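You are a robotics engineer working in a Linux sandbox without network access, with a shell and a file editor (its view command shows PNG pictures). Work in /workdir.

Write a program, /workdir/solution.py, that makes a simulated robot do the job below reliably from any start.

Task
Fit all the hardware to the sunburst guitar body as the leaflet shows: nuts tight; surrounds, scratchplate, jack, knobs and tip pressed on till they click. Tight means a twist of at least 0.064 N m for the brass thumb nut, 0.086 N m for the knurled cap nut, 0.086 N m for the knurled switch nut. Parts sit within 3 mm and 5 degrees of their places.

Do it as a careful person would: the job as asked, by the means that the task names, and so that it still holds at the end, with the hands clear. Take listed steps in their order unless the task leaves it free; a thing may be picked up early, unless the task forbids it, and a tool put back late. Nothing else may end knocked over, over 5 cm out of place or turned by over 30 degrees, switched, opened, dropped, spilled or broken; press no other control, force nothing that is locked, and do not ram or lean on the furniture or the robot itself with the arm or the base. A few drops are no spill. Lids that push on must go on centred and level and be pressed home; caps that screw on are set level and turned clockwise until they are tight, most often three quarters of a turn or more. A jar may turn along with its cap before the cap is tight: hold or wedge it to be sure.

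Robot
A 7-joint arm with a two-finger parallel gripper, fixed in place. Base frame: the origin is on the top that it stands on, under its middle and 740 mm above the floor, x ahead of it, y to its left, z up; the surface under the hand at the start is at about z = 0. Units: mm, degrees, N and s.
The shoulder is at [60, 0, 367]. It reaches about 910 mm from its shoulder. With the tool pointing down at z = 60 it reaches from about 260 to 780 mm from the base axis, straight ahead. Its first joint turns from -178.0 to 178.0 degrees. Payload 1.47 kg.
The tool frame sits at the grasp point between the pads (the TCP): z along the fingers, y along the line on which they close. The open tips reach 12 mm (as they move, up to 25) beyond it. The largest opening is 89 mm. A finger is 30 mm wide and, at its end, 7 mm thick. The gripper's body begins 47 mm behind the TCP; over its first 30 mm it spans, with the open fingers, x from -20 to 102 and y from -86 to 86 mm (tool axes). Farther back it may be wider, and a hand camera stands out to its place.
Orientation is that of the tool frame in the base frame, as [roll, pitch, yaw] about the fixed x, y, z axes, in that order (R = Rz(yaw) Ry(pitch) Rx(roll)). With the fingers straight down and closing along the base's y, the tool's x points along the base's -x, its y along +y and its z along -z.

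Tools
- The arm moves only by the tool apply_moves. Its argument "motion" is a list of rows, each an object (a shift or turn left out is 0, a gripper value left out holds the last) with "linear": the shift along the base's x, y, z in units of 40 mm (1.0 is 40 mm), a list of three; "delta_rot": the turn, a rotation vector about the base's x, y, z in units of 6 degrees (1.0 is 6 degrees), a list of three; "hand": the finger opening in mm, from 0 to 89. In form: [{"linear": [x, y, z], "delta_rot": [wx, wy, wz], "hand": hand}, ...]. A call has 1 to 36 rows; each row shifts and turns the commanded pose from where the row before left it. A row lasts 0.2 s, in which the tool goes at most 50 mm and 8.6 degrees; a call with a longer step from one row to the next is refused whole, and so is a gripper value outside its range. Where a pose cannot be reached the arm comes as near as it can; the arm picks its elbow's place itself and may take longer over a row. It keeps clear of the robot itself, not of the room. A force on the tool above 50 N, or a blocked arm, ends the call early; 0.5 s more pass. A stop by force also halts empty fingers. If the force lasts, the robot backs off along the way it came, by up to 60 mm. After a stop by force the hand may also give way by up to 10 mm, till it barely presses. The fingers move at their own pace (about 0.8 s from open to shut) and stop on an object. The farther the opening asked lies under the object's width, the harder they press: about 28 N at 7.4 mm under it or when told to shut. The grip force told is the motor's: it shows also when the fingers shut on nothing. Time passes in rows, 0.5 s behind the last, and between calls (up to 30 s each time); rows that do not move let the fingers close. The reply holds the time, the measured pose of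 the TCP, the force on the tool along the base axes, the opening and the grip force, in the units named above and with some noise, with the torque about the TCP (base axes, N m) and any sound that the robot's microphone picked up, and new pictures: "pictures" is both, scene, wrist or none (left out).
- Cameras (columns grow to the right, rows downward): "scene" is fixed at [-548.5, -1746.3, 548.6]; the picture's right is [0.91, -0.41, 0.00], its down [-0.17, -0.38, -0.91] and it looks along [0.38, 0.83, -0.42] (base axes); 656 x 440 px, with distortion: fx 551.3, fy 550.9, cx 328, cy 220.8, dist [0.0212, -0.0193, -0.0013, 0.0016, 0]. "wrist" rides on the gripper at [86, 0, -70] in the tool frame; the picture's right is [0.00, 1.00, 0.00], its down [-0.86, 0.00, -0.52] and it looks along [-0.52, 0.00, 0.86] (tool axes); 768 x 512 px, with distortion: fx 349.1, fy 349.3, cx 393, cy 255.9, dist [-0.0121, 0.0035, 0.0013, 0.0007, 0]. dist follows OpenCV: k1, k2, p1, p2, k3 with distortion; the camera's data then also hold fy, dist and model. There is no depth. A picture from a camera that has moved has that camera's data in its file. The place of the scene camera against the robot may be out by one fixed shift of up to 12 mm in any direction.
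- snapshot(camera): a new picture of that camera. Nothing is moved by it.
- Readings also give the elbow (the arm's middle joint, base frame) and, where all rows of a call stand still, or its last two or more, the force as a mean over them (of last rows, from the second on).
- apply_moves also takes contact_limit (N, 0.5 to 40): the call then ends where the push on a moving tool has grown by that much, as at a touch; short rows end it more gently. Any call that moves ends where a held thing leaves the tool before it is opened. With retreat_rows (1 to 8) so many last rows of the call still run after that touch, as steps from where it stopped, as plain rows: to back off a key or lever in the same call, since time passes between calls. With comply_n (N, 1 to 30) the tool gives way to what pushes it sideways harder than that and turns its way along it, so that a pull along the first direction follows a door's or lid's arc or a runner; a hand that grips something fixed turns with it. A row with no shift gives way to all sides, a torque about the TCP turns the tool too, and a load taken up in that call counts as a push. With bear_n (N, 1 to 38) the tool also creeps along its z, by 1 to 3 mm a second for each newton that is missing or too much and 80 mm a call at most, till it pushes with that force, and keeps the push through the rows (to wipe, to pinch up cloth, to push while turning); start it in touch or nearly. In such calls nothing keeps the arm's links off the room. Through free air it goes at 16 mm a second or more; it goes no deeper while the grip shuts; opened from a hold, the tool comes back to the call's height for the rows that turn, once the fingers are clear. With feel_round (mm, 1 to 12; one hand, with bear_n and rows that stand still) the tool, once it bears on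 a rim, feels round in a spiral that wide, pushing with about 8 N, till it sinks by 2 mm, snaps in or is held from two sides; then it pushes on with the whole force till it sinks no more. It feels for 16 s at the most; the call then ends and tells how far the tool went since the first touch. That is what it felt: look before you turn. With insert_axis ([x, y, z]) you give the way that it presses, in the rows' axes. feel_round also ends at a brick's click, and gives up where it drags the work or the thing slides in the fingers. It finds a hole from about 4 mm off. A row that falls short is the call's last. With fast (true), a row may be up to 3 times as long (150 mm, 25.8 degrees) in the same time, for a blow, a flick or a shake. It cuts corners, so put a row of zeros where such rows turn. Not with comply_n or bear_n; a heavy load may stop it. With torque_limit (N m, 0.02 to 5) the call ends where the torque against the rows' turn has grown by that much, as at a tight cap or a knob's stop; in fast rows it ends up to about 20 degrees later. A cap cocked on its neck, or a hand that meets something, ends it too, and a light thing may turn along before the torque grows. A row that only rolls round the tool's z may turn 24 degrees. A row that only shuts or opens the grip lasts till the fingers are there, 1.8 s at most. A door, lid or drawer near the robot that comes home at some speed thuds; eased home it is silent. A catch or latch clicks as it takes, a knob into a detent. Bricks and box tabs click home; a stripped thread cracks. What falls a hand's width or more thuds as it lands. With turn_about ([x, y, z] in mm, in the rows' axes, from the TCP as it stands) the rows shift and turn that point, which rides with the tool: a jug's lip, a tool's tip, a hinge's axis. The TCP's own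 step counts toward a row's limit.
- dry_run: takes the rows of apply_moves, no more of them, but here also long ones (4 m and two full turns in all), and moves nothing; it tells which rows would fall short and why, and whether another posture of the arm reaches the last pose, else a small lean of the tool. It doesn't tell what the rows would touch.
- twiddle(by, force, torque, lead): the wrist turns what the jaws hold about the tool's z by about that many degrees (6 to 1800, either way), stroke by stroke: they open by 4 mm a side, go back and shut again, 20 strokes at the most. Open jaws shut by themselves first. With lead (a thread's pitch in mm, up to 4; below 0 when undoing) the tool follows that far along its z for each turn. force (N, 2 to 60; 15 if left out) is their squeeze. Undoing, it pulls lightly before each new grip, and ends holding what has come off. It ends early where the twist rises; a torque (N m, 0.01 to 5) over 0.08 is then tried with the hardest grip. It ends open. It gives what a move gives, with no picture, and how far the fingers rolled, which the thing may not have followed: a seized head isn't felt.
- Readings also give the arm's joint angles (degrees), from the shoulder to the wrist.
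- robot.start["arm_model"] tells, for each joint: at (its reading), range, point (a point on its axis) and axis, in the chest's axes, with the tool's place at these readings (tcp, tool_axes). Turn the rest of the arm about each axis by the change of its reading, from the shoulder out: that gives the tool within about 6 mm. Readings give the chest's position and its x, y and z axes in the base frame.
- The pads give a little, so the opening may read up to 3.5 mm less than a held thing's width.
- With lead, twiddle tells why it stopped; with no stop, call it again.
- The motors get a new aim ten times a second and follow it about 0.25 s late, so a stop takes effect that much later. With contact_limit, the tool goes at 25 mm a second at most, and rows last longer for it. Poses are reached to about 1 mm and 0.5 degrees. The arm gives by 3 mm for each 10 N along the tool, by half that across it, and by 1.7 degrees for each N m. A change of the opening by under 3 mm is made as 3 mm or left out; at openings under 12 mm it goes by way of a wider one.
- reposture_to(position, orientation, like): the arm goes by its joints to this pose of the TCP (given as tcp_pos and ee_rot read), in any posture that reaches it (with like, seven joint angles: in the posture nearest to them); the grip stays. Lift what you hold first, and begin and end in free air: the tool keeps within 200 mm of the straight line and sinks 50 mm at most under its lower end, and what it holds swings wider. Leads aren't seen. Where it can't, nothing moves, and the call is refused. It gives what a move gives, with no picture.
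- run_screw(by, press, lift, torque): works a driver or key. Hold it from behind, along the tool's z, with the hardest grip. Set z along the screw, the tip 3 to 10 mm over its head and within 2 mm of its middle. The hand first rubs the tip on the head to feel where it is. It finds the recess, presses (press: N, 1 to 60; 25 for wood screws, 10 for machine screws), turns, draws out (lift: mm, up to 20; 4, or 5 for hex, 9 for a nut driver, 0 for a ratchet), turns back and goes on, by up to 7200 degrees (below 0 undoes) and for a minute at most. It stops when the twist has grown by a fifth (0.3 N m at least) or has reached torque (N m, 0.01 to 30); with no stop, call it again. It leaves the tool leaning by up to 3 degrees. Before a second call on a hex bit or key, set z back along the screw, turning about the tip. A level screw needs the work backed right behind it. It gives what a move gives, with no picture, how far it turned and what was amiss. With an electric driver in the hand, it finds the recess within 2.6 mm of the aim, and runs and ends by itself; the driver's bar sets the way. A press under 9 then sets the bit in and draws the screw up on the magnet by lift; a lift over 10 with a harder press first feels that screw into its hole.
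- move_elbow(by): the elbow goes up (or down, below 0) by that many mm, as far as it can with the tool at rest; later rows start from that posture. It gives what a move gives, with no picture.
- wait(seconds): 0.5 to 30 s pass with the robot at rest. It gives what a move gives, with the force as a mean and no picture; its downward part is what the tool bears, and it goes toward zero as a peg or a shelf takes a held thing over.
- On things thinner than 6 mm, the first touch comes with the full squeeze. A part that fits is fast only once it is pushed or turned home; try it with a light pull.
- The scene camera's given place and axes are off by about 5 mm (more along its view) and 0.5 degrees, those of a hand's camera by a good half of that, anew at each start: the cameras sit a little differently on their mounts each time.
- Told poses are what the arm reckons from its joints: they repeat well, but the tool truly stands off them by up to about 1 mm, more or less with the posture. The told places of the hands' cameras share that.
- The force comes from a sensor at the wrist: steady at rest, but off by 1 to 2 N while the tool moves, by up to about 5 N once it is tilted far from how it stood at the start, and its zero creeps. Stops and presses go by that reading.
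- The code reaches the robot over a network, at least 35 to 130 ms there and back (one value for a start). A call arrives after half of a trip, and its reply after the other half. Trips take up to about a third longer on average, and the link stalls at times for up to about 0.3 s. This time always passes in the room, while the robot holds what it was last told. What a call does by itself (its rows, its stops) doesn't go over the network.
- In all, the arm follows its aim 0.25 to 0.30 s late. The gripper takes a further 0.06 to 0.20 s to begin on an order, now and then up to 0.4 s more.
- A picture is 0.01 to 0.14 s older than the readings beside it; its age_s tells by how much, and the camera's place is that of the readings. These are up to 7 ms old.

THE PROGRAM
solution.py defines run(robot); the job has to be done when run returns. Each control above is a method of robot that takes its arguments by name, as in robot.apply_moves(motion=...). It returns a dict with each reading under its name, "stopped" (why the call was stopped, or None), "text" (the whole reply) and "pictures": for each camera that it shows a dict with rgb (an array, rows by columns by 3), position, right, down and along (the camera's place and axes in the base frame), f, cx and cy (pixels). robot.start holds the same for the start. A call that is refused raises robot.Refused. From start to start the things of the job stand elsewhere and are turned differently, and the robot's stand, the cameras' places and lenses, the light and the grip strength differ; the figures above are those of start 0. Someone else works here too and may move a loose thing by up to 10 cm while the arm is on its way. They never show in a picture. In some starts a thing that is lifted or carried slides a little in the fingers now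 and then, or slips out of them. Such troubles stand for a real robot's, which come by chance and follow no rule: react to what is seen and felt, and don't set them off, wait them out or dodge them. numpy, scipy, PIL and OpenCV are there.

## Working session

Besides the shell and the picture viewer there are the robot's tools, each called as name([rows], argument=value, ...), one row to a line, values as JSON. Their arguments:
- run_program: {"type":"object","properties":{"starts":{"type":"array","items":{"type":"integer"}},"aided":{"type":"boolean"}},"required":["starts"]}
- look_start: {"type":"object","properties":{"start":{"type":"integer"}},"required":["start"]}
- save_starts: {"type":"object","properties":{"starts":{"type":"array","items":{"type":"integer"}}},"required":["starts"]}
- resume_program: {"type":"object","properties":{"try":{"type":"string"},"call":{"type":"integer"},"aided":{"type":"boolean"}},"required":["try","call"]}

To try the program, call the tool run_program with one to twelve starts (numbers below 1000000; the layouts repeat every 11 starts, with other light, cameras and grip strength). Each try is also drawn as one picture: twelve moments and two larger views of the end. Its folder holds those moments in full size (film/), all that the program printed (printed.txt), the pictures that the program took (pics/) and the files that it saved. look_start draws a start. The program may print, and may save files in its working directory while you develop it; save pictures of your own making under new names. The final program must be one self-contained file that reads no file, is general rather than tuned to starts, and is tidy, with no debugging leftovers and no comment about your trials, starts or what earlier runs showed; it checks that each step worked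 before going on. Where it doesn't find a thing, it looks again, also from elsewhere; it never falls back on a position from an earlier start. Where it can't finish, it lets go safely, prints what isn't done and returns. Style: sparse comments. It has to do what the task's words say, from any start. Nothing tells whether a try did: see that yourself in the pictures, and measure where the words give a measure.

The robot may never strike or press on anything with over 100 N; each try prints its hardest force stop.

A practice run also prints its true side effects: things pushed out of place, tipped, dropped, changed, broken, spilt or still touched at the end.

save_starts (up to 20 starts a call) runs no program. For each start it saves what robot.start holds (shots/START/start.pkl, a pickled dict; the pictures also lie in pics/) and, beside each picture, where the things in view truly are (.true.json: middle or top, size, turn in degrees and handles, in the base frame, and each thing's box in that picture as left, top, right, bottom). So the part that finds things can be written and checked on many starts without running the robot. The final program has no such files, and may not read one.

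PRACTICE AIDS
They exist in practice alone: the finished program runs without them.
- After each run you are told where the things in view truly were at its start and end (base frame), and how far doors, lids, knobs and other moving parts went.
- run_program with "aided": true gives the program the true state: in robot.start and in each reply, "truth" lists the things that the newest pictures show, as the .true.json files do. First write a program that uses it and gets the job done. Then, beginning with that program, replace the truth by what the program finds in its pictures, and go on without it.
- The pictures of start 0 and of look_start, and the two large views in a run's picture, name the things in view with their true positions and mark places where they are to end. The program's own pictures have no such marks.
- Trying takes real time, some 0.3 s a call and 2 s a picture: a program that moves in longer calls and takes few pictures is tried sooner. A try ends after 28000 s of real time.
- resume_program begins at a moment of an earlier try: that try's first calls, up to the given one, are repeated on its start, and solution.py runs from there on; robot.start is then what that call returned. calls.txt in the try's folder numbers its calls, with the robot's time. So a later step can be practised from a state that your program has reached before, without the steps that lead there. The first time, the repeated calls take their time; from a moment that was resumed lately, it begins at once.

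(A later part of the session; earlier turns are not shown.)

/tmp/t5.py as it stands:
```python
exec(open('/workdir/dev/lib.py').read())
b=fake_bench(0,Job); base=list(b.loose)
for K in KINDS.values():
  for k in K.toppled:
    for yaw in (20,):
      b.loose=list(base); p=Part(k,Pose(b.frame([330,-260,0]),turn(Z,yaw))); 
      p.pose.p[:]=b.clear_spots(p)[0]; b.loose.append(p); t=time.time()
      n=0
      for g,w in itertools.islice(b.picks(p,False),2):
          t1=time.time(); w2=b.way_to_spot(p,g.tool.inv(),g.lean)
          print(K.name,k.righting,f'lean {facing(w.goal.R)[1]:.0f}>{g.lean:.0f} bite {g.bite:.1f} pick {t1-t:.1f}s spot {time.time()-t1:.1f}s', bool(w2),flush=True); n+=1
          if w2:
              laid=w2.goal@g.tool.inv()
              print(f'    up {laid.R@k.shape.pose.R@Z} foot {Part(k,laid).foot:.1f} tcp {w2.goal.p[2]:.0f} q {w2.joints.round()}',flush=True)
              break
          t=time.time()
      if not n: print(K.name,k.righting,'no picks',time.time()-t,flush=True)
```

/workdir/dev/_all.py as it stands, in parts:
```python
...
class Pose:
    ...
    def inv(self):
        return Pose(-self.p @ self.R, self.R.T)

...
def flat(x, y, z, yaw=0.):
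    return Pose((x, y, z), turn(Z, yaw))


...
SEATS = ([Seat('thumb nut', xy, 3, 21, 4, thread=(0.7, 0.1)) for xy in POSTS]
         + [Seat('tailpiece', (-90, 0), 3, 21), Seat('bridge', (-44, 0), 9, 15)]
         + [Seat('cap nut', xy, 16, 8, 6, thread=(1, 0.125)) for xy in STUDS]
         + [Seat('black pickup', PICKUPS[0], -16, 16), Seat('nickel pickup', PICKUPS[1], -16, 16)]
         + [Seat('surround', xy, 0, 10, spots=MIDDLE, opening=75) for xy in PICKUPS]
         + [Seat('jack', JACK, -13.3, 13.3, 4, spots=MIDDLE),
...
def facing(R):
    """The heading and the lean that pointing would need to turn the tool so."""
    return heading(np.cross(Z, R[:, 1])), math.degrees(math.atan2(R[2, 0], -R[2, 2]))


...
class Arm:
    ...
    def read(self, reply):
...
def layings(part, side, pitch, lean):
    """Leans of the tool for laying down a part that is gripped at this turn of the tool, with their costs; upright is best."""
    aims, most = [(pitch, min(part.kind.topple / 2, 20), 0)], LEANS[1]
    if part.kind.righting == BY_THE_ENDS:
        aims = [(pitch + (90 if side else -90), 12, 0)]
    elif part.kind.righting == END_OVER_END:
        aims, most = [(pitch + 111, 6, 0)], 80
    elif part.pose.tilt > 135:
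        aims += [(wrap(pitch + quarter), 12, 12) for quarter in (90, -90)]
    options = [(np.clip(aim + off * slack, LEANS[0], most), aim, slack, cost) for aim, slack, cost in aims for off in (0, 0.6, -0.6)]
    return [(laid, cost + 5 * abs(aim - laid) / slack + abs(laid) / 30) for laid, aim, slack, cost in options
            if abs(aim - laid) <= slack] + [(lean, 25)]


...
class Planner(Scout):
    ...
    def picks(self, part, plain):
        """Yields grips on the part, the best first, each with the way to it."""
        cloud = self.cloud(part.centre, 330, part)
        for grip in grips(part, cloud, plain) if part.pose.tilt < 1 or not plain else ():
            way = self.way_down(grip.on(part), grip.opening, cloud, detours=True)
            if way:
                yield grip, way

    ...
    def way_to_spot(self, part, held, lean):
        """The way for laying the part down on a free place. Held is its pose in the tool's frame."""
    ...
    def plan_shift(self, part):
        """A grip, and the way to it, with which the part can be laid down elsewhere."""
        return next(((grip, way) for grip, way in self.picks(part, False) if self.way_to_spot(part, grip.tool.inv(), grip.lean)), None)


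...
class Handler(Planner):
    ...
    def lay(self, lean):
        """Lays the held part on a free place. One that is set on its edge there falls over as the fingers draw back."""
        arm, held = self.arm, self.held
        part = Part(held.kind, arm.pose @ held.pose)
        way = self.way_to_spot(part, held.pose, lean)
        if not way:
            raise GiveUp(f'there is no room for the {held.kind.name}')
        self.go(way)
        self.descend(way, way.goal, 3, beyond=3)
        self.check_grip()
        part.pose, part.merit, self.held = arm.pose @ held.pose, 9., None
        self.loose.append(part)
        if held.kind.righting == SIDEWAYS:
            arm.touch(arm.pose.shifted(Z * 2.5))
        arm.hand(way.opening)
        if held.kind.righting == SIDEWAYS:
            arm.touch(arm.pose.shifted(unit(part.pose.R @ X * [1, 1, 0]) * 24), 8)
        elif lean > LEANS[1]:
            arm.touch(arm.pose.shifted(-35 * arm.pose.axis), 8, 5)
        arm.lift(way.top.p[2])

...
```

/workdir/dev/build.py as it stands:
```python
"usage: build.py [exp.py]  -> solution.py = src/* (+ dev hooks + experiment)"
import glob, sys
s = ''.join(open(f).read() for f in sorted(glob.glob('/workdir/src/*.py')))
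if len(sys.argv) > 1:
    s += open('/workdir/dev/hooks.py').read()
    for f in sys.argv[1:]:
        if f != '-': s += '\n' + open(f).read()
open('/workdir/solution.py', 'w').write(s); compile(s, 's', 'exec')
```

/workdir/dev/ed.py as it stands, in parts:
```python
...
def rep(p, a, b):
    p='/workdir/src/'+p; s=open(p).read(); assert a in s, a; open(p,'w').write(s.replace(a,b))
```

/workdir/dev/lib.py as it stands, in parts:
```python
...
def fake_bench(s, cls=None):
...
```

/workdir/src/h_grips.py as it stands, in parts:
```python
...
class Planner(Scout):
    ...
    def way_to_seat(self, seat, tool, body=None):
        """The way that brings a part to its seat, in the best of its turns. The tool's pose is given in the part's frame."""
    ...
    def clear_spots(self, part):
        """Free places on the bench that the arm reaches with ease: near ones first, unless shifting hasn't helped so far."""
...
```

```bash
cd /workdir; cat > /tmp/e6.py <<'E'
exec(open('/workdir/dev/ed.py').read())
rep('h_grips','aims, most = [(pitch + 111, 6, 0)], 80','aims, most = [(pitch + 108, 4, 0)], 75')
rep('i_hand','-35 * arm.pose.axis','-50 * arm.pose.axis')
rep('h_grips','''        return next(((grip, way) for grip, way in self.picks(part, False) if self.way_to_spot(part, grip.tool.inv(), grip.lean)), None)''',
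'''        picks = itertools.islice(self.picks(part, False), 30)
        return next(((grip, way) for grip, way in picks if self.way_to_spot(part, grip.tool.inv(), grip.lean)), None)''')
E
cat dev/ed.py; python3 /tmp/e6.py; OMP_NUM_THREADS=1 timeout 400 python3 -u /tmp/t5.py; cat dev/x13.py; cat dev/hooks.py
```

```text
def sub(p, a, b, new):
    p='/workdir/src/'+p; s=open(p).read(); i=s.index(a); j=s.index(b,i) if b else len(s); open(p,'w').write(s[:i]+new+s[j:])
def rep(p, a, b):
    p='/workdir/src/'+p; s=open(p).read(); assert a in s, a; open(p,'w').write(s.replace(a,b))
tailpiece 3 lean 0>0 bite 6.0 pick 0.1s spot 0.1s True
    up [0.03 0.6  0.8 ] foot 0.0 tcp 27 q [-92.  51.   0.  88.  -0.  94.  90.]
tailpiece 2 lean -30>80 bite 7.0 pick 0.1s spot 1.7s False
tailpiece 2 lean -30>80 bite 7.0 pick 0.0s spot 1.6s False
bridge 3 lean 0>0 bite 6.0 pick 0.1s spot 0.1s True
    up [-0.01  0.6   0.8 ] foot 1.9 tcp 25 q [-89.  47.   0.  95.  -0.  91.  90.]
bridge 2 lean -30>80 bite 7.2 pick 0.2s spot 2.1s False
bridge 2 lean -30>80 bite 7.2 pick 0.0s spot 2.2s False
black pickup 1 lean -30>60 bite 10.3 pick 0.1s spot 0.0s True
    up [0. 0. 1.] foot 0.0 tcp 25 q [-118.   36.   -3.  128.   54.   70. -166.]
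black pickup 1 lean -30>60 bite 6.3 pick 0.1s spot 0.0s True
    up [ 1.    0.01 -0.  ] foot 0.0 tcp 30 q [-117.   35.   -3.  128.   54.   71. -165.]
nickel pickup 1 lean -30>60 bite 10.0 pick 0.1s spot 0.0s True
    up [0. 0. 1.] foot 0.0 tcp 25 q [-118.   36.   -3.  127.   54.   70. -166.]
nickel pickup 1 lean -30>60 bite 6.1 pick 0.1s spot 0.0s True
    up [ 1.    0.01 -0.  ] foot 0.0 tcp 30 q [-118.   35.   -3.  128.   54.   71. -165.]
surround 2 lean -30>80 bite 4.8 pick 0.2s spot 1.8s False
surround 2 lean -30>80 bite 4.8 pick 0.0s spot 1.8s False
battery 1 lean -30>60 bite 6.4 pick 0.1s spot 0.1s True
    up [0. 0. 1.] foot 0.0 tcp 26 q [-130.   35.   12.  132.   46.   64. -163.]
MAXT[0] = 1300
def expA(j):
    a, K = j.arm, KINDS['washer']; j.find_guitar(); j.take_stock(); j.shift(j.locate(K)); part = None
    for lean, pre, shut in [(0, 0, 29), (0, 10, 29), (12, 0, 29), (22, 0, 29), (0, 0, 25), (12, 8, 29)] * 3:
        part = part or j.locate(K)
        yaw = azimuth(part.centre); R = pointing(yaw, lean); tip = reach(31.6)
        low = part.centre * [1, 1, 0] + turn(Z, yaw) @ X * (-2.5 if lean else 0)
        tool = Pose(low - R @ ((-15 if lean else 0), 0, tip), R)
        if lean and tool([15, 0, tip])[2] < 0: tool = Pose(part.centre * [1, 1, 0] + turn(Z, yaw) @ X * (-2.5) - R @ (15, 0, tip), R)
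        top = tool.shifted(Z * 55); way = Way([top, tool], j.stance(top, tool), 40); a.hand(40); j.go(way)
        pose, score = fit(part.shape, part.pose, [a.look()], (7, 5, 3, 2), PLANAR, (), (1.,) * 6)
        goal = tool.shifted(pose.p - part.pose.p); part.pose = pose
        h = j.descend(way, goal, beyond=4)
        if pre: a.touch(a.pose.shifted(-Z * 6), pre, 0.8)
        z0, st = a.pose.p[2], a.stalls; a.hand(shut); w1, z1 = a.width, a.pose.p[2]
        a.move(top, stride=5, contact_limit=8); w2, st = a.width, a.stalls - st
        far = ring(yaw + 30, 400, 200); j.travel(far); j.go(way); w3 = a.width
        v = a.look(); held = Part(K, a.pose @ goal.inv() @ part.pose); s = fit(K.shape, held.pose, [v], (4, 3, 2))
        say('WASHER', (lean, pre, shut), f'h{h:.1f} dz{z1 - z0:.1f} w {w1} {w2} {w3} stalls {st} held s{s[1]:.2f} t{s[0].tilt:.0f} z{s[0].p[2]:.0f}', tr(j, K, held.centre))
        j.descend(way, goal, 3); a.hand(44); a.move(top, stride=10)
        if s[1] < 0.35: part = None
def expB(j):
    a = j.arm; j.find_guitar(); j.take_stock(); a.hand(24)
    q = vec(-23, -19, 60, 151, 152, -66, -45); goal = Pose((101.1, -280.8, 85.3), pointing(5, -28))
    for k in range(2):
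        j.travel(ring(0, 420, 320)); tool = Pose((235.9, -43.7, 87.1), pointing(-84.8, 48.2)); q0 = a.solve(tool, vec(11.7, 51.7, 35., 156.3, 104.1, -65.4, 36.3))
        say('in', j.travel(tool, q0), a.joints); a.move(tool.shifted(-Z * 20), tool)
        if k: j.trail = []
        say('out', j.travel(goal), a.joints)
def expD(j):
    a = j.arm; _fetch = j.fetch; dropped = []
    def fetch(seat):
        way = _fetch(seat)
        if seat not in dropped:
            dropped.append(seat); held = j.held; w = j.way_to_spot(Part(held.kind, a.pose @ held.pose), held.pose, 0); j.go(w)
            side = facing(a.pose.R)[0]; R = turn(turn(Z, side) @ X, (62, 75)[START % 2] * np.sign(wrap(azimuth(a.pose.p) - side) + 1e-3) * -1) @ a.pose.R
            for R in (R, turn(turn(Z, side) @ X, 62) @ a.pose.R, turn(turn(Z, side) @ X, -62) @ a.pose.R, pointing(side, 60)):
                if j.travel(Pose(a.pose.p * [1, 1, 0] + Z * 125, R)): break
            a.hand(a.width + 25); j.lose(); a.hand(89); raise Setback('INJECTED drop')
        return way
    j.fetch = fetch; _work(j)
if START in (2, 13): Job.work = expA
elif START == 7: Job.work = expB
elif START == 1: SEATS[:] = [SEATS[1]]
else:
    Job.work = expD; SEATS[3].place.p[2] = 3; SEATS[3].entry = 21
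    SEATS[:] = [SEATS[i] for i in {0: (6, 7, 2), 11: (3, 2, 8), 5: (7, 6, 3), 8: (2, 8, 6)}[START]]
run = guarded(run)

# ---- development hooks
import pickle, time, traceback, sys, os, functools
np.set_printoptions(suppress=True, precision=1, linewidth=190)
LOG = []; TAG = ['']; JOB = [None]; CALLS = [0]
_out = open('out.txt', 'w'); _raw = open('raw.txt', 'w')
def say(*a):
    print(*a, file=_out, flush=True); print('##', *a, file=_raw, flush=True)
_look = Arm.look
def look(self):
    v = _look(self); j = JOB[0]
    pic = dict(self.reply['pictures']['wrist'])
    LOG.append(dict(tag=TAG[0], pic=pic, width=self.width, q=self.joints, p=self.pose.p, R=self.pose.R, truth=self.reply.get('truth'), mount=self.mount.copy(), time=self.reply['time'],
                    body=j and j.body and (j.body.p, j.body.R), held=j and j.held and (j.held.kind.name, j.held.pose.p, j.held.pose.R), n=j and len(j.fitted)))
    v.index = len(LOG) - 1
    pic['rgb'] = cv2.imencode('.png', pic['rgb'])[1]
    return v
Arm.look = look
def save(): pickle.dump(LOG, open('log.pkl', 'wb'))
class Spy:
    def __init__(s, r): s.r, s.start, s.Refused = r, r.start, r.Refused
    def __getattr__(s, n):
        f = getattr(s.r, n)
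        def g(**k):
            CALLS[0] += n != 'dry_run'
            try: r = f(**k)
            except s.Refused as e: print(CALLS[0], n, 'REFUSED', e, file=_raw); raise
            m = k.get('motion', []); o = {a: b for a, b in k.items() if a not in ('motion', 'like', 'orientation', 'position')}
            d = sum((np.array(x.get('linear', [0, 0, 0])) * 40 for x in m), np.zeros(3))
            t = ' ; '.join(l for l in r['text'].split('\n') if not re.match(r'(time|tcp_pos|ee_rot|wrist_force|moment|width|grasp_force|joint angles|elbow|chest|mean force|truth|picture|New pic|joints allow)', l))
            t = t.replace('the force on the tool changed by as much as was asked', 'CONTACT'); t = re.sub('; the commanded pose [^;]*|stops so far[^;]*;?', '', t)
            if 'tcp_pos' in r:
                b = JOB[0] and JOB[0].body; p = b.local(r['tcp_pos']) if b else vec(*r['tcp_pos'])
                print(CALLS[0], f"t{r['time']:.0f}", n[:5], len(m), d if d.any() else '', m[0].get('hand', '') if m else '', o or '', '->', p, vec(*r['ee_rot']), 'F', vec(*r['wrist_force']), 'Mz', r['moment'][2], 'w', r['width'], t[:300], np.round(r['joint angles']).astype(int), file=_raw, flush=True)
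            else: print(CALLS[0], n, t[:200], file=_raw, flush=True)
            return r
        return g
def state(j):
    P = lambda p: p and (p.p, p.R)
    return dict(mount=j.arm.mount, frame=P(j.frame), body=P(j.body), tray=j.tray and P(j.tray.pose), white=j.white, n=len(j.fitted), extra={k: v for k, v in vars(j).items() if isinstance(v, (int, float))},
                loose=[(p.kind.name, P(p.pose), p.merit, p.score) for p in j.loose], time=j.arm.reply['time'])
def restore(j, s):
    j.arm.mount = s['mount']; j.settle(Pose(*s['frame']).shifted(Z * TOP)); j.body = Pose(*s['body']); j.white = s['white']; vars(j).update(s['extra'])
    j.tray = Part(None, Pose(*s['tray']), TRAY); j.fitted = SEATS[:s['n']]
    for n, p, m, sc in s['loose']:
        j.loose.append(Part(KINDS[n], Pose(*p))); j.loose[-1].merit, j.loose[-1].score = m, sc
CK = []
def checkpoint(j):
    CK.append(state(j)); pickle.dump(CK, open('ck.pkl', 'wb')); say(f'CK n={len(j.fitted)} t={CK[-1]["time"]} call={CALLS[0]} real={time.time() - T0:.0f} cpu={time.process_time():.0f}')
def resume(j, robot):
    import glob
    for f in sorted(glob.glob('/workdir/runs/*/ck.pkl'))[::-1]:
        for s in pickle.load(open(f, 'rb')):
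            if abs(s['time'] - robot.start['time']) < 0.06: restore(j, s); say('resumed', f, s['n']); return True
    raise RuntimeError('no checkpoint at %s' % robot.start['time'])
TN={'brass thumb nut':'thumb nut','knurled cap nut':'cap nut','knurled switch nut':'switch nut','black switch washer':'washer','gold volume knob':'gold knob','black tone knob':'black knob','amber switch tip':'tip','round jack cup':'jack','guitar bridge':'bridge','guitar tailpiece':'tailpiece','nickel humbucker':'nickel pickup','black humbucker':'black pickup','cream pickup surround':'surround','blue block battery':'battery','cream scratchplate':'scratchplate'}
def tr(j, kind, c):
    T = [t for t in (LOG[-1]['truth'] or []) if TN.get(t['name']) == kind.name] if LOG else []
    if not T: return ''
    t = min(T, key=lambda t: norm(vec(*t['centre']) - c))
    return f"[true-est {(vec(*t['centre']) - c) @ j.body.R} t{t.get('tilt')}]"
def spy(cls, name, after):
    f = getattr(cls, name)
    @functools.wraps(f)
    def g(j, *a, **k):
        old = TAG[0]; TAG[0] = name
        try: r = f(j, *a, **k)
        except (Setback, GiveUp) as e:
            if not hasattr(e, 'said'): e.said = 1; say(f'  !! {name} t{j.arm.reply["time"]:.0f} v{len(LOG)-1}:', e)
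            raise
        finally: TAG[0] = old
        m = after(j, r, *a, **k)
        if m: say(f'  {name}', m)
        return r
    setattr(cls, name, g)
spy(Scout, 'inspect', lambda j, r, p: f'v{len(LOG)-1} {p.kind.name} ' + (f'{"" if r.kind is r.kind.upright else "ROLL%d" % r.kind.upright.toppled.index(r.kind)} {j.frame.local(r.centre)} t{r.pose.tilt:.0f} s{r.score:.2f} {tr(j, r.kind, r.centre)}' if r else 'GONE'))
spy(Scout, 'take_stock', lambda j, r, *a: f'{len(j.loose)} missing {[k.name for k in j.missing()]}')
spy(Scout, 'look_about', lambda j, r, p, h: f'v{len(LOG)-1} {j.frame.local(p)} missing {[k.name for k in j.missing()]}')
spy(Scout, 'spot_guitar', lambda j, r: f'{j.frame.local(j.body.p)} {wrap(j.body.yaw - j.frame.yaw):.1f}')
spy(Handler, 'take', lambda j, r, p, g, w: f'{p.kind.name} lean {facing(w.goal.R)[1]:.0f}>{g.lean:.0f} roll {wrap(facing(w.goal.R)[0]-azimuth(w.goal.p)):.0f} bite {g.bite:.1f} w{j.arm.width} miss {j.held.pose.p - g.tool.inv().p}')
spy(Handler, 'lay', lambda j, r, l: f'{j.frame.local(j.loose[-1].centre)} t{j.loose[-1].pose.tilt:.0f}')
spy(Fitter, 'aim', lambda j, r, s, sp: f'v{len(LOG)-1} held {j.held.pose.p} t{(j.arm.pose @ j.held.pose).tilt:.1f} s{j.held.score:.2f} {tr(j, s.kind, j.arm.pose(j.held.centre))} body {j.frame.local(j.body.p)[:2]} {wrap(j.body.yaw - j.frame.yaw):.2f} s{j.sighted:.2f}')
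spy(Fitter, 'insert', lambda j, r, s, w: f'off {(j.arm.pose.p - r.p) @ j.body.R} F{j.arm.force} clicks {j.arm.clicks}')
spy(Fitter, 'screw', lambda j, r, s, h: f'{r} off {(j.arm.pose.p - h.p) @ j.body.R}')
spy(Fitter, 'press', lambda j, r, s, *a: f'clicks {j.arm.clicks} stages {STAGES}')
STAGES = []
_touch = Arm.touch
def touch(a, g, f=4., st=2.):
    r = _touch(a, g, f, st)
    if TAG[0] != 'press': STAGES.clear()
    else: STAGES.append((round(float(f)), round(float(a.pose.p[2] - TOP - reach(a.width)), 1), a.clicks))
    return r
Arm.touch = touch
spy(Fitter, 'regrip', lambda j, r, s, w, h, z: f'{z:.1f}')
spy(Fitter, 'gap', lambda j, r, s, *a: f'v{len(LOG)-1} {r and round(r, 1)} {tr(j, s.kind, (j.body @ s.place)(s.kind.shape.centre))}')
spy(Job, 'drag', lambda j, r, d: f'{d:.0f} {r} dragged {j.dragged:.1f}')
spy(Job, 'make_room', lambda *a: '')
spy(Fitter, 'mount', lambda *a: '')
spy(Fitter, 'start_thread', lambda j, r: f'{r}')
spy(Handler, 'leave', lambda *a: '')
def guarded(f):
    def run(robot):
        t = time.time()
        if 'arm_model' not in robot.start:
            robot.start['arm_model'] = pickle.load(open('/workdir/shots/0/start.pkl', 'rb'))['arm_model']
        try: f(Spy(robot))
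        except Exception: say(traceback.format_exc()); print('CRASH', traceback.format_exc()[-200:])
        say('real time', round(time.time() - t)); save()
    return run

_fit_next = Job.fit_next
def fit_next(j):
    say('==', SEATS[len(j.fitted)].kind.name); _fit_next(j); checkpoint(j)
Job.fit_next = fit_next
_look2 = Arm.look
MAXT = [3700]; T0 = time.time()
def look2(a):
    if a.reply['time'] > MAXT[0]: raise RuntimeError('dev time limit')
    return _look2(a)
Arm.look = look2
_init = Job.__init__
def init(j, arm): _init(j, arm); JOB[0] = j
Job.__init__ = init
_work = Job.work
def work(j):
    if j.arm.robot.start['time'] > 5:
        resume(j, j.arm.robot); j.find_guitar = lambda: 0; j.take_stock = lambda *a: vars(j).pop('take_stock')
    _work(j)
Job.work = work
_stock = Scout.take_stock
def stock(j, *a):
    _stock(j, *a)
    if not CK and not j.fitted: checkpoint(j)
Scout.take_stock = stock
_print = print

spy(Bench, 'untwist', lambda j, r: f'{j.arm.joints}')
START = int(re.search(r'start(\d+)', os.getcwd()).group(1))
spy(Fitter, 'rediscover', lambda j, r, s: r and f'{r[0]:.1f}')Traceback (most recent call last):
  File "/tmp/e6.py", line 2, in <module>
    rep('h_grips','aims, most = [(pitch + 111, 6, 0)], 80','aims, most = [(pitch + 108, 4, 0)], 75')
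    ~~~^^^^^^^^^^^^^^^^^^^^^^^^^^^^^^^^^^^^^^^^^^^^^^^^^^^^^^^^^^^^^^^^^^^^^^^^^^^^^^^^^^^^^^^^^^^^^
  File "<string>", line 4, in rep
FileNotFoundError: [Errno 2] No such file or directory: '/workdir/src/h_grips'
```

```bash
cd /workdir; sed -i "s/'h_grips'/'h_grips.py'/; s/'i_hand'/'i_hand.py'/" /tmp/e6.py; python3 /tmp/e6.py; OMP_NUM_THREADS=1 timeout 400 python3 -u /tmp/t5.py | grep -v pickup; cat > /tmp/t7.py <<'E'
exec(open('/workdir/dev/lib.py').read())
b=fake_bench(0,Job); base=list(b.loose)
p=[p for p in base if p.kind.name=='washer'][0]
for pose in (p.pose,flat(*b.clear_spots(p)[0]),b.frame@flat(295+25,-48,10)):
    p.pose=pose; r=next(b.picks(p,True),None); print(pose.p, pose.tilt, r and (r[0].tool.p,r[0].bite,facing(r[1].goal.R),bool(b.way_to_seat(SEATS[13],r[0].tool))))
E
OMP_NUM_THREADS=1 timeout 100 python3 -u /tmp/t7.py; cat dev/t_travel.py; grep -v '^  inspect\|aim\|^CK' runs/033_start5/out.txt | cut -c1-170 | head -50
```

```text
tailpiece 3 lean 0>0 bite 6.0 pick 0.1s spot 0.1s True
    up [0.03 0.6  0.8 ] foot 0.0 tcp 27 q [-92.  51.   0.  88.  -0.  94.  90.]
tailpiece 2 lean -30>75 bite 7.0 pick 0.1s spot 0.0s True
    up [ 0.94 -0.23  0.26] foot 0.0 tcp 49 q [-131.   48.   -6.  111.   57.   91. -164.]
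bridge 3 lean 0>0 bite 6.0 pick 0.1s spot 0.1s True
    up [-0.01  0.6   0.8 ] foot 1.9 tcp 25 q [-89.  47.   0.  95.  -0.  91.  90.]
bridge 2 lean -30>75 bite 7.2 pick 0.2s spot 0.1s True
    up [ 0.94 -0.23  0.26] foot -0.0 tcp 39 q [-131.   49.   -6.  110.   58.   90. -164.]
    up [0. 0. 1.] foot 0.0 tcp 25 q [-118.   36.   -3.  128.   54.   70. -166.]
    up [ 1.    0.01 -0.  ] foot 0.0 tcp 30 q [-117.   35.   -3.  128.   54.   71. -165.]
    up [0. 0. 1.] foot 0.0 tcp 25 q [-118.   36.   -3.  127.   54.   70. -166.]
    up [ 1.    0.01 -0.  ] foot 0.0 tcp 30 q [-118.   35.   -3.  128.   54.   71. -165.]
surround 2 lean -30>75 bite 4.8 pick 0.2s spot 0.1s True
    up [ 0.94 -0.23  0.26] foot 0.0 tcp 38 q [-131.   49.   -6.  110.   58.   90. -164.]
battery 1 lean -30>60 bite 6.4 pick 0.1s spot 0.1s True
    up [0. 0. 1.] foot 0.0 tcp 26 q [-130.   35.   12.  132.   46.   64. -163.]
[ 313.82 -304.2    17.  ] 0.0 (array([ 5.42, -5.42, 25.58]), np.float64(3.8715918809539467), (-45.000000000000014, 12.0), True)
[ 483.84 -392.32    0.  ] 0.0 (array([ 5.09, -5.09, 27.79]), np.float64(1.6215918809539467), (-45.000000000000014, 12.0), True)
[ 286.55 -201.58   10.  ] 0.0 (array([-1.86,  6.95, 27.79]), np.float64(1.6215918809539538), (14.786410589580997, 12.0), True)
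exec(open('/workdir/dev/t_plan.py').read().split('for s in map')[0])
for s in map(int,sys.argv[1:]):
    b=fake_bench(s,Job); a=b.arm; o=[]; t00=time.time(); a.width=89
    a.hand=lambda w:setattr(a,'width',max(w,18))
    class V_:
        def __init__(s): s.pose=a.pose@View.NOMINAL
    a.look=V_
    b.sight=lambda *a:0; b.spot_guitar=lambda:0
    def go(w,what=''):
        if not b.travel(w.top,w.joints): pickle.dump((a.joints,w.joints,a.width,b.held and (b.held.kind.name,b.held.pose.p,b.held.pose.R),b.body.p,what),open(f'/tmp/bar{s}_{len(o)}.pkl','wb')); o.append(f'BARRED {what}'); a.jump(w.joints,w.top)
        elif abs(w.joints[2])>20: o.append(f'{what}~{w.joints[2]:.0f}')
    b.go=go
    def desc(w,g): a.move(g); return 0
    b.descend=desc; a.haul=lambda s:a.move(a.pose.shifted(s))
    def shift(*parts):
        for m in parts:
            r=b.plan_shift(m)
            if r: break
        else: o.append(f'NONE {parts[0].kind.name} {b.frame.local(parts[0].centre).round()}'); raise Setback
        a.hand(r[0].opening); go(r[1],'S'+m.kind.name); tt=m.pose.tilt; l=facing((m.pose@r[0].tool).R)[1]
        w=b.way_to_spot(m,r[0].tool.inv(),r[0].lean); b.held=Part(m.kind,r[0].tool.inv()); go(w,'spot'); b.held=None
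        fake_lay(b,m,r[0]); o.append(f"{m.kind.name} t{tt:.0f} {f'sk{r[0].skew} ' if r[0].skew else ''}{l:.0f}>{r[0].lean:.0f}")
    b.shift=shift
    n=len(b.survey()) if os.environ.get('SV') else 0; b.travel(viewpoint(b.body.p,300,azimuth(b.body.p),20))
    for seat in SEATS[:int(os.environ.get('N',20))]:
      try:
        d=b.dragged; b.make_room(seat)
        if d!=b.dragged: o.append(f'DRAG {seat.kind.name} {b.dragged:.0f}')
        part=[p for p in b.loose if p.kind is seat.kind][0]
        for b.shifts in range(5):
            a.hand(89); n=len(b.look_round(part.centre,165,(-60,0,60)))
            if n<3: o.append(f'{part.kind.name} views {n}')
            riders=b.riders(part); on=None
            for g,w in itertools.islice(() if riders else b.picks(part,True),12):
                on=b.way_to_seat(seat,g.tool)
                if on: break
            if on: break
            shift(*riders or [part]+b.neighbours(part))
        else: o.append(f'NOWAY {part.kind.name}'); raise Setback
        a.hand(g.opening); go(w,part.kind.name); b.held=Part(part.kind,g.tool.inv()); go(on,'seat '+part.kind.name); b.held=None
        for sp in seat.spots:
            w=b.way_to_press(b.body(sp),seat.opening)
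            if not w: o.append(f'NOPRESS {part.kind.name}')
            else: a.hand(seat.opening); go(w,'press')
      except Setback as e: o.append(str(e))
      b.loose=[p for p in b.loose if p not in [p for p in b.loose if p.kind is seat.kind][:1]]; b.fitted.append(seat)
    print(s,f'{time.time()-t00:.0f}s',' | '.join(o),flush=True)
  take_stock 20 missing []
== nickel pickup
  take nickel pickup lean 0>0 roll -27 bite 6.5 w38.0 miss [ 0.2  0.  -0.1]
  !! mount t214 v37: INJECTED drop
  spot_guitar [ 0.1 -0.1 45. ] 0.0
  look_about v43 [ 422.1 -326.2    0. ] missing []
== nickel pickup
  look_about v50 [ 432.3 -249.8   11.8] missing []
  tip_over nickel pickup [18.6 34.6 25.4]
  tip_over nickel pickup [18.6 34.6 25.4]
  tip_over nickel pickup [18.6 34.6 25.4]
  tip_over nickel pickup [18.6 34.6 25.4]
  tip_over nickel pickup [18.6 34.6 25.4]
  tip_over nickel pickup [18.6 34.6 25.4]
  tip_over nickel pickup [18.6 34.6 25.4]
  !! mount t508 v71: the nickel pickup does not lie right
  spot_guitar [-0.1  0.1 45. ] 0.0
== nickel pickup
  tip_over nickel pickup [18.6 34.6 25.4]
  tip_over nickel pickup [18.6 34.6 25.4]
  look_about v86 [ 477.1 -216.2   12.7] missing []
  tip_over nickel pickup [18.6 34.6 25.4]
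  tip_over nickel pickup [18.6 34.6 25.4]
  tip_over nickel pickup [18.6 34.6 25.4]
  tip_over nickel pickup [18.6 34.6 25.4]
  tip_over nickel pickup [18.6 34.6 25.4]
  !! mount t770 v101: the nickel pickup does not lie right
  spot_guitar [ 0.1  0.  45. ] 0.0
== nickel pickup
  tip_over nickel pickup [18.6 34.6 25.4]
  tip_over nickel pickup [18.6 34.6 25.4]
  tip_over nickel pickup [18.6 34.6 25.4]
  tip_over nickel pickup [18.6 34.6 25.4]
  tip_over nickel pickup [18.6 34.6 25.4]
  tip_over nickel pickup [18.6 34.6 25.4]
  tip_over nickel pickup [18.6 34.6 25.4]
  !! mount t1010 v124: the nickel pickup does not lie right
  spot_guitar [ 0.1  0.1 45. ] 0.0
== nickel pickup
  tip_over nickel pickup [18.6 34.6 25.4]
  take nickel pickup lean 0>0 roll 48 bite 6.5 w38.0 miss [ 0.   0.  -0.4]
  insert off [-0.3  0.6  0.7] F[-0.1 -0.7  0. ] clicks 0
  gap v136 -1.0 [true-est [-0.1 -0.6  0.3] t0]
== black pickup
  take black pickup lean 0>0 roll -87 bite 7.5 w38.0 miss [ 0.2  0.  -0.6]
  !! mount t1160 v140: INJECTED drop
  spot_guitar [ 0.2  0.1 45. ] 0.0
  look_about v146 [ 422.3 -326.1    0. ] missing []
== black pickup
  take black pickup lean 0>0 roll 71 bite 7.5 w38.0 miss [-0.3  0.   0.3]
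```

```bash
cd /workdir; grep '^CK' runs/032_start23/out.txt | tail -1; (OMP_NUM_THREADS=1 timeout 500 python3 -u dev/t_travel.py 1 2 3 5 7 > /tmp/ta.txt 2>&1 &  OMP_NUM_THREADS=1 timeout 500 python3 -u dev/t_travel.py 0 4 6 8 9 10 > /tmp/tb.txt 2>&1; wait); cat /tmp/ta.txt /tmp/tb.txt | cut -c1-420
```

```text
CK n=20 t=3181.7 call=1161 real=4393 cpu=264
1 56s black pickup t0 0>0 | DRAG thumb nut -90 | bridge t0 -10>-10 | Scap nut~-31 | cap nut t29 19>-10 | DRAG jack 0 | DRAG battery -170 | NOPRESS scratchplate | switch nut t17 -4>-20 | DRAG gold knob -50 | DRAG black knob -70 | tip t87 2>2 | tip t90 65>-15
2 76s spot~-22 | thumb nut t0 -10>-10 | thumb nut t0 -20>-20 | cap nut~-66 | cap nut t0 -10>-10 | surround t0 20>20 | jack t0 -10>-10 | black knob t11 1>-10 | Stip~-63 | tip t88 58>-20
3 36s nickel pickup t0 0>0 | DRAG nickel pickup -90 | surround~36 | DRAG jack -0 | DRAG battery -160 | DRAG gold knob -30 | gold knob t20 -11>-30 | seat black knob~85 | press~92 | seat black knob~108 | press~110 | tip t87 52>-25
5 25s Scap nut~-32 | cap nut t28 18>-10 | black pickup~37 | surround~41 | DRAG battery -110 | washer t15 5>2 | switch nut t0 0>0 | DRAG gold knob 0 | black knob t89 -24>65 | tip t92 -2>-2 | tip t90 -5>70
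7 27s Stailpiece~22 | spot~-23 | tailpiece t0 sk24 -10>-10 | bridge t0 -20>-20 | surround t0 0>0 | DRAG battery -60 | NOPRESS scratchplate | gold knob t19 9>-10 | Sgold knob~37 | gold knob t88 48>-28 | tip t90 70>-10
0 26s DRAG battery -110 | gold knob t0 0>0 | NOPRESS scratchplate | switch nut t23 -23>0 | DRAG gold knob -0 | black knob t0 -10>-10 | tip t88 -8>70
4 40s surround t0 0>0 | DRAG nickel pickup -100 | surround~35 | DRAG jack 0 | DRAG battery -160 | battery t0 sk12 40>40 | black knob t0 0>0 | tip t85 60>-25 | washer t17 -17>0 | DRAG gold knob -40 | gold knob t0 0>0 | black knob t0 -10>-10 | seat black knob~77 | press~88 | seat black knob~106 | press~109
6 27s thumb nut t23 -23>0 | bridge t0 -10>-10 | Scap nut~-35 | cap nut t27 17>-10 | surround~39 | surround~35 | DRAG battery -110 | DRAG gold knob 0 | black knob t75 25>-34 | tip t97 -2>-2 | tip t90 -5>70
8 43s thumb nut t21 -21>0 | tailpiece t0 0>0 | Scap nut~-30 | cap nut t29 19>-10 | surround~35 | DRAG battery -110 | battery t0 sk24 50>50 | DRAG gold knob 0 | gold knob t0 0>0 | black knob views 1 | black knob t0 60>60 | tip t88 -13>-13 | spot~41 | tip t90 -5>70
9 78s thumb nut t21 -21>0 | cap nut t0 -10>-10 | black pickup~43 | surround t0 0>0 | nickel pickup t0 0>0 | DRAG nickel pickup -90 | DRAG jack 0 | DRAG battery -160 | tip t87 -17>70 | scratchplate t0 sk36 0>0 | DRAG gold knob -30 | gold knob t180 -20>70 | gold knob t90 50>-34 | gold knob t90 50>-34 | black knob views 2 | Sblack knob~55 | black knob t180 60>-30 | black knob t90 -20>70 | seat black knob~85 | press~92 |
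10 38s thumb nut t0 -10>-10 | Sthumb nut~26 | thumb nut t23 23>0 | Sblack pickup~72 | spot~-42 | black pickup t0 -10>-10 | DRAG nickel pickup -40 | DRAG jack -0 | seat jack~37 | press~34 | DRAG battery -110 | DRAG gold knob 0 | Sgold knob~23 | gold knob t84 4>4 | gold knob t90 -20>70 | seat black knob~67 | press~84 | seat black knob~101 | press~108
```

```bash
cd /workdir; sed -i 's/MAXT = \[3700\]/MAXT = [4000]/' dev/hooks.py; cat dev/x10.py; python3 dev/build.py dev/x10.py; python3 -c "import ast;ast.parse(open('solution.py').read())"; rm -rf dev/src_034; cp -r src dev/src_034; df -h /workdir | tail -1; free -m
```

```text
run = guarded(run)
/dev/vda        252G  6.2G   75G   8% /
               total        used        free      shared  buff/cache   available
Mem:            3984         349        3316          13         550        3635
Swap:              0           0           0
```

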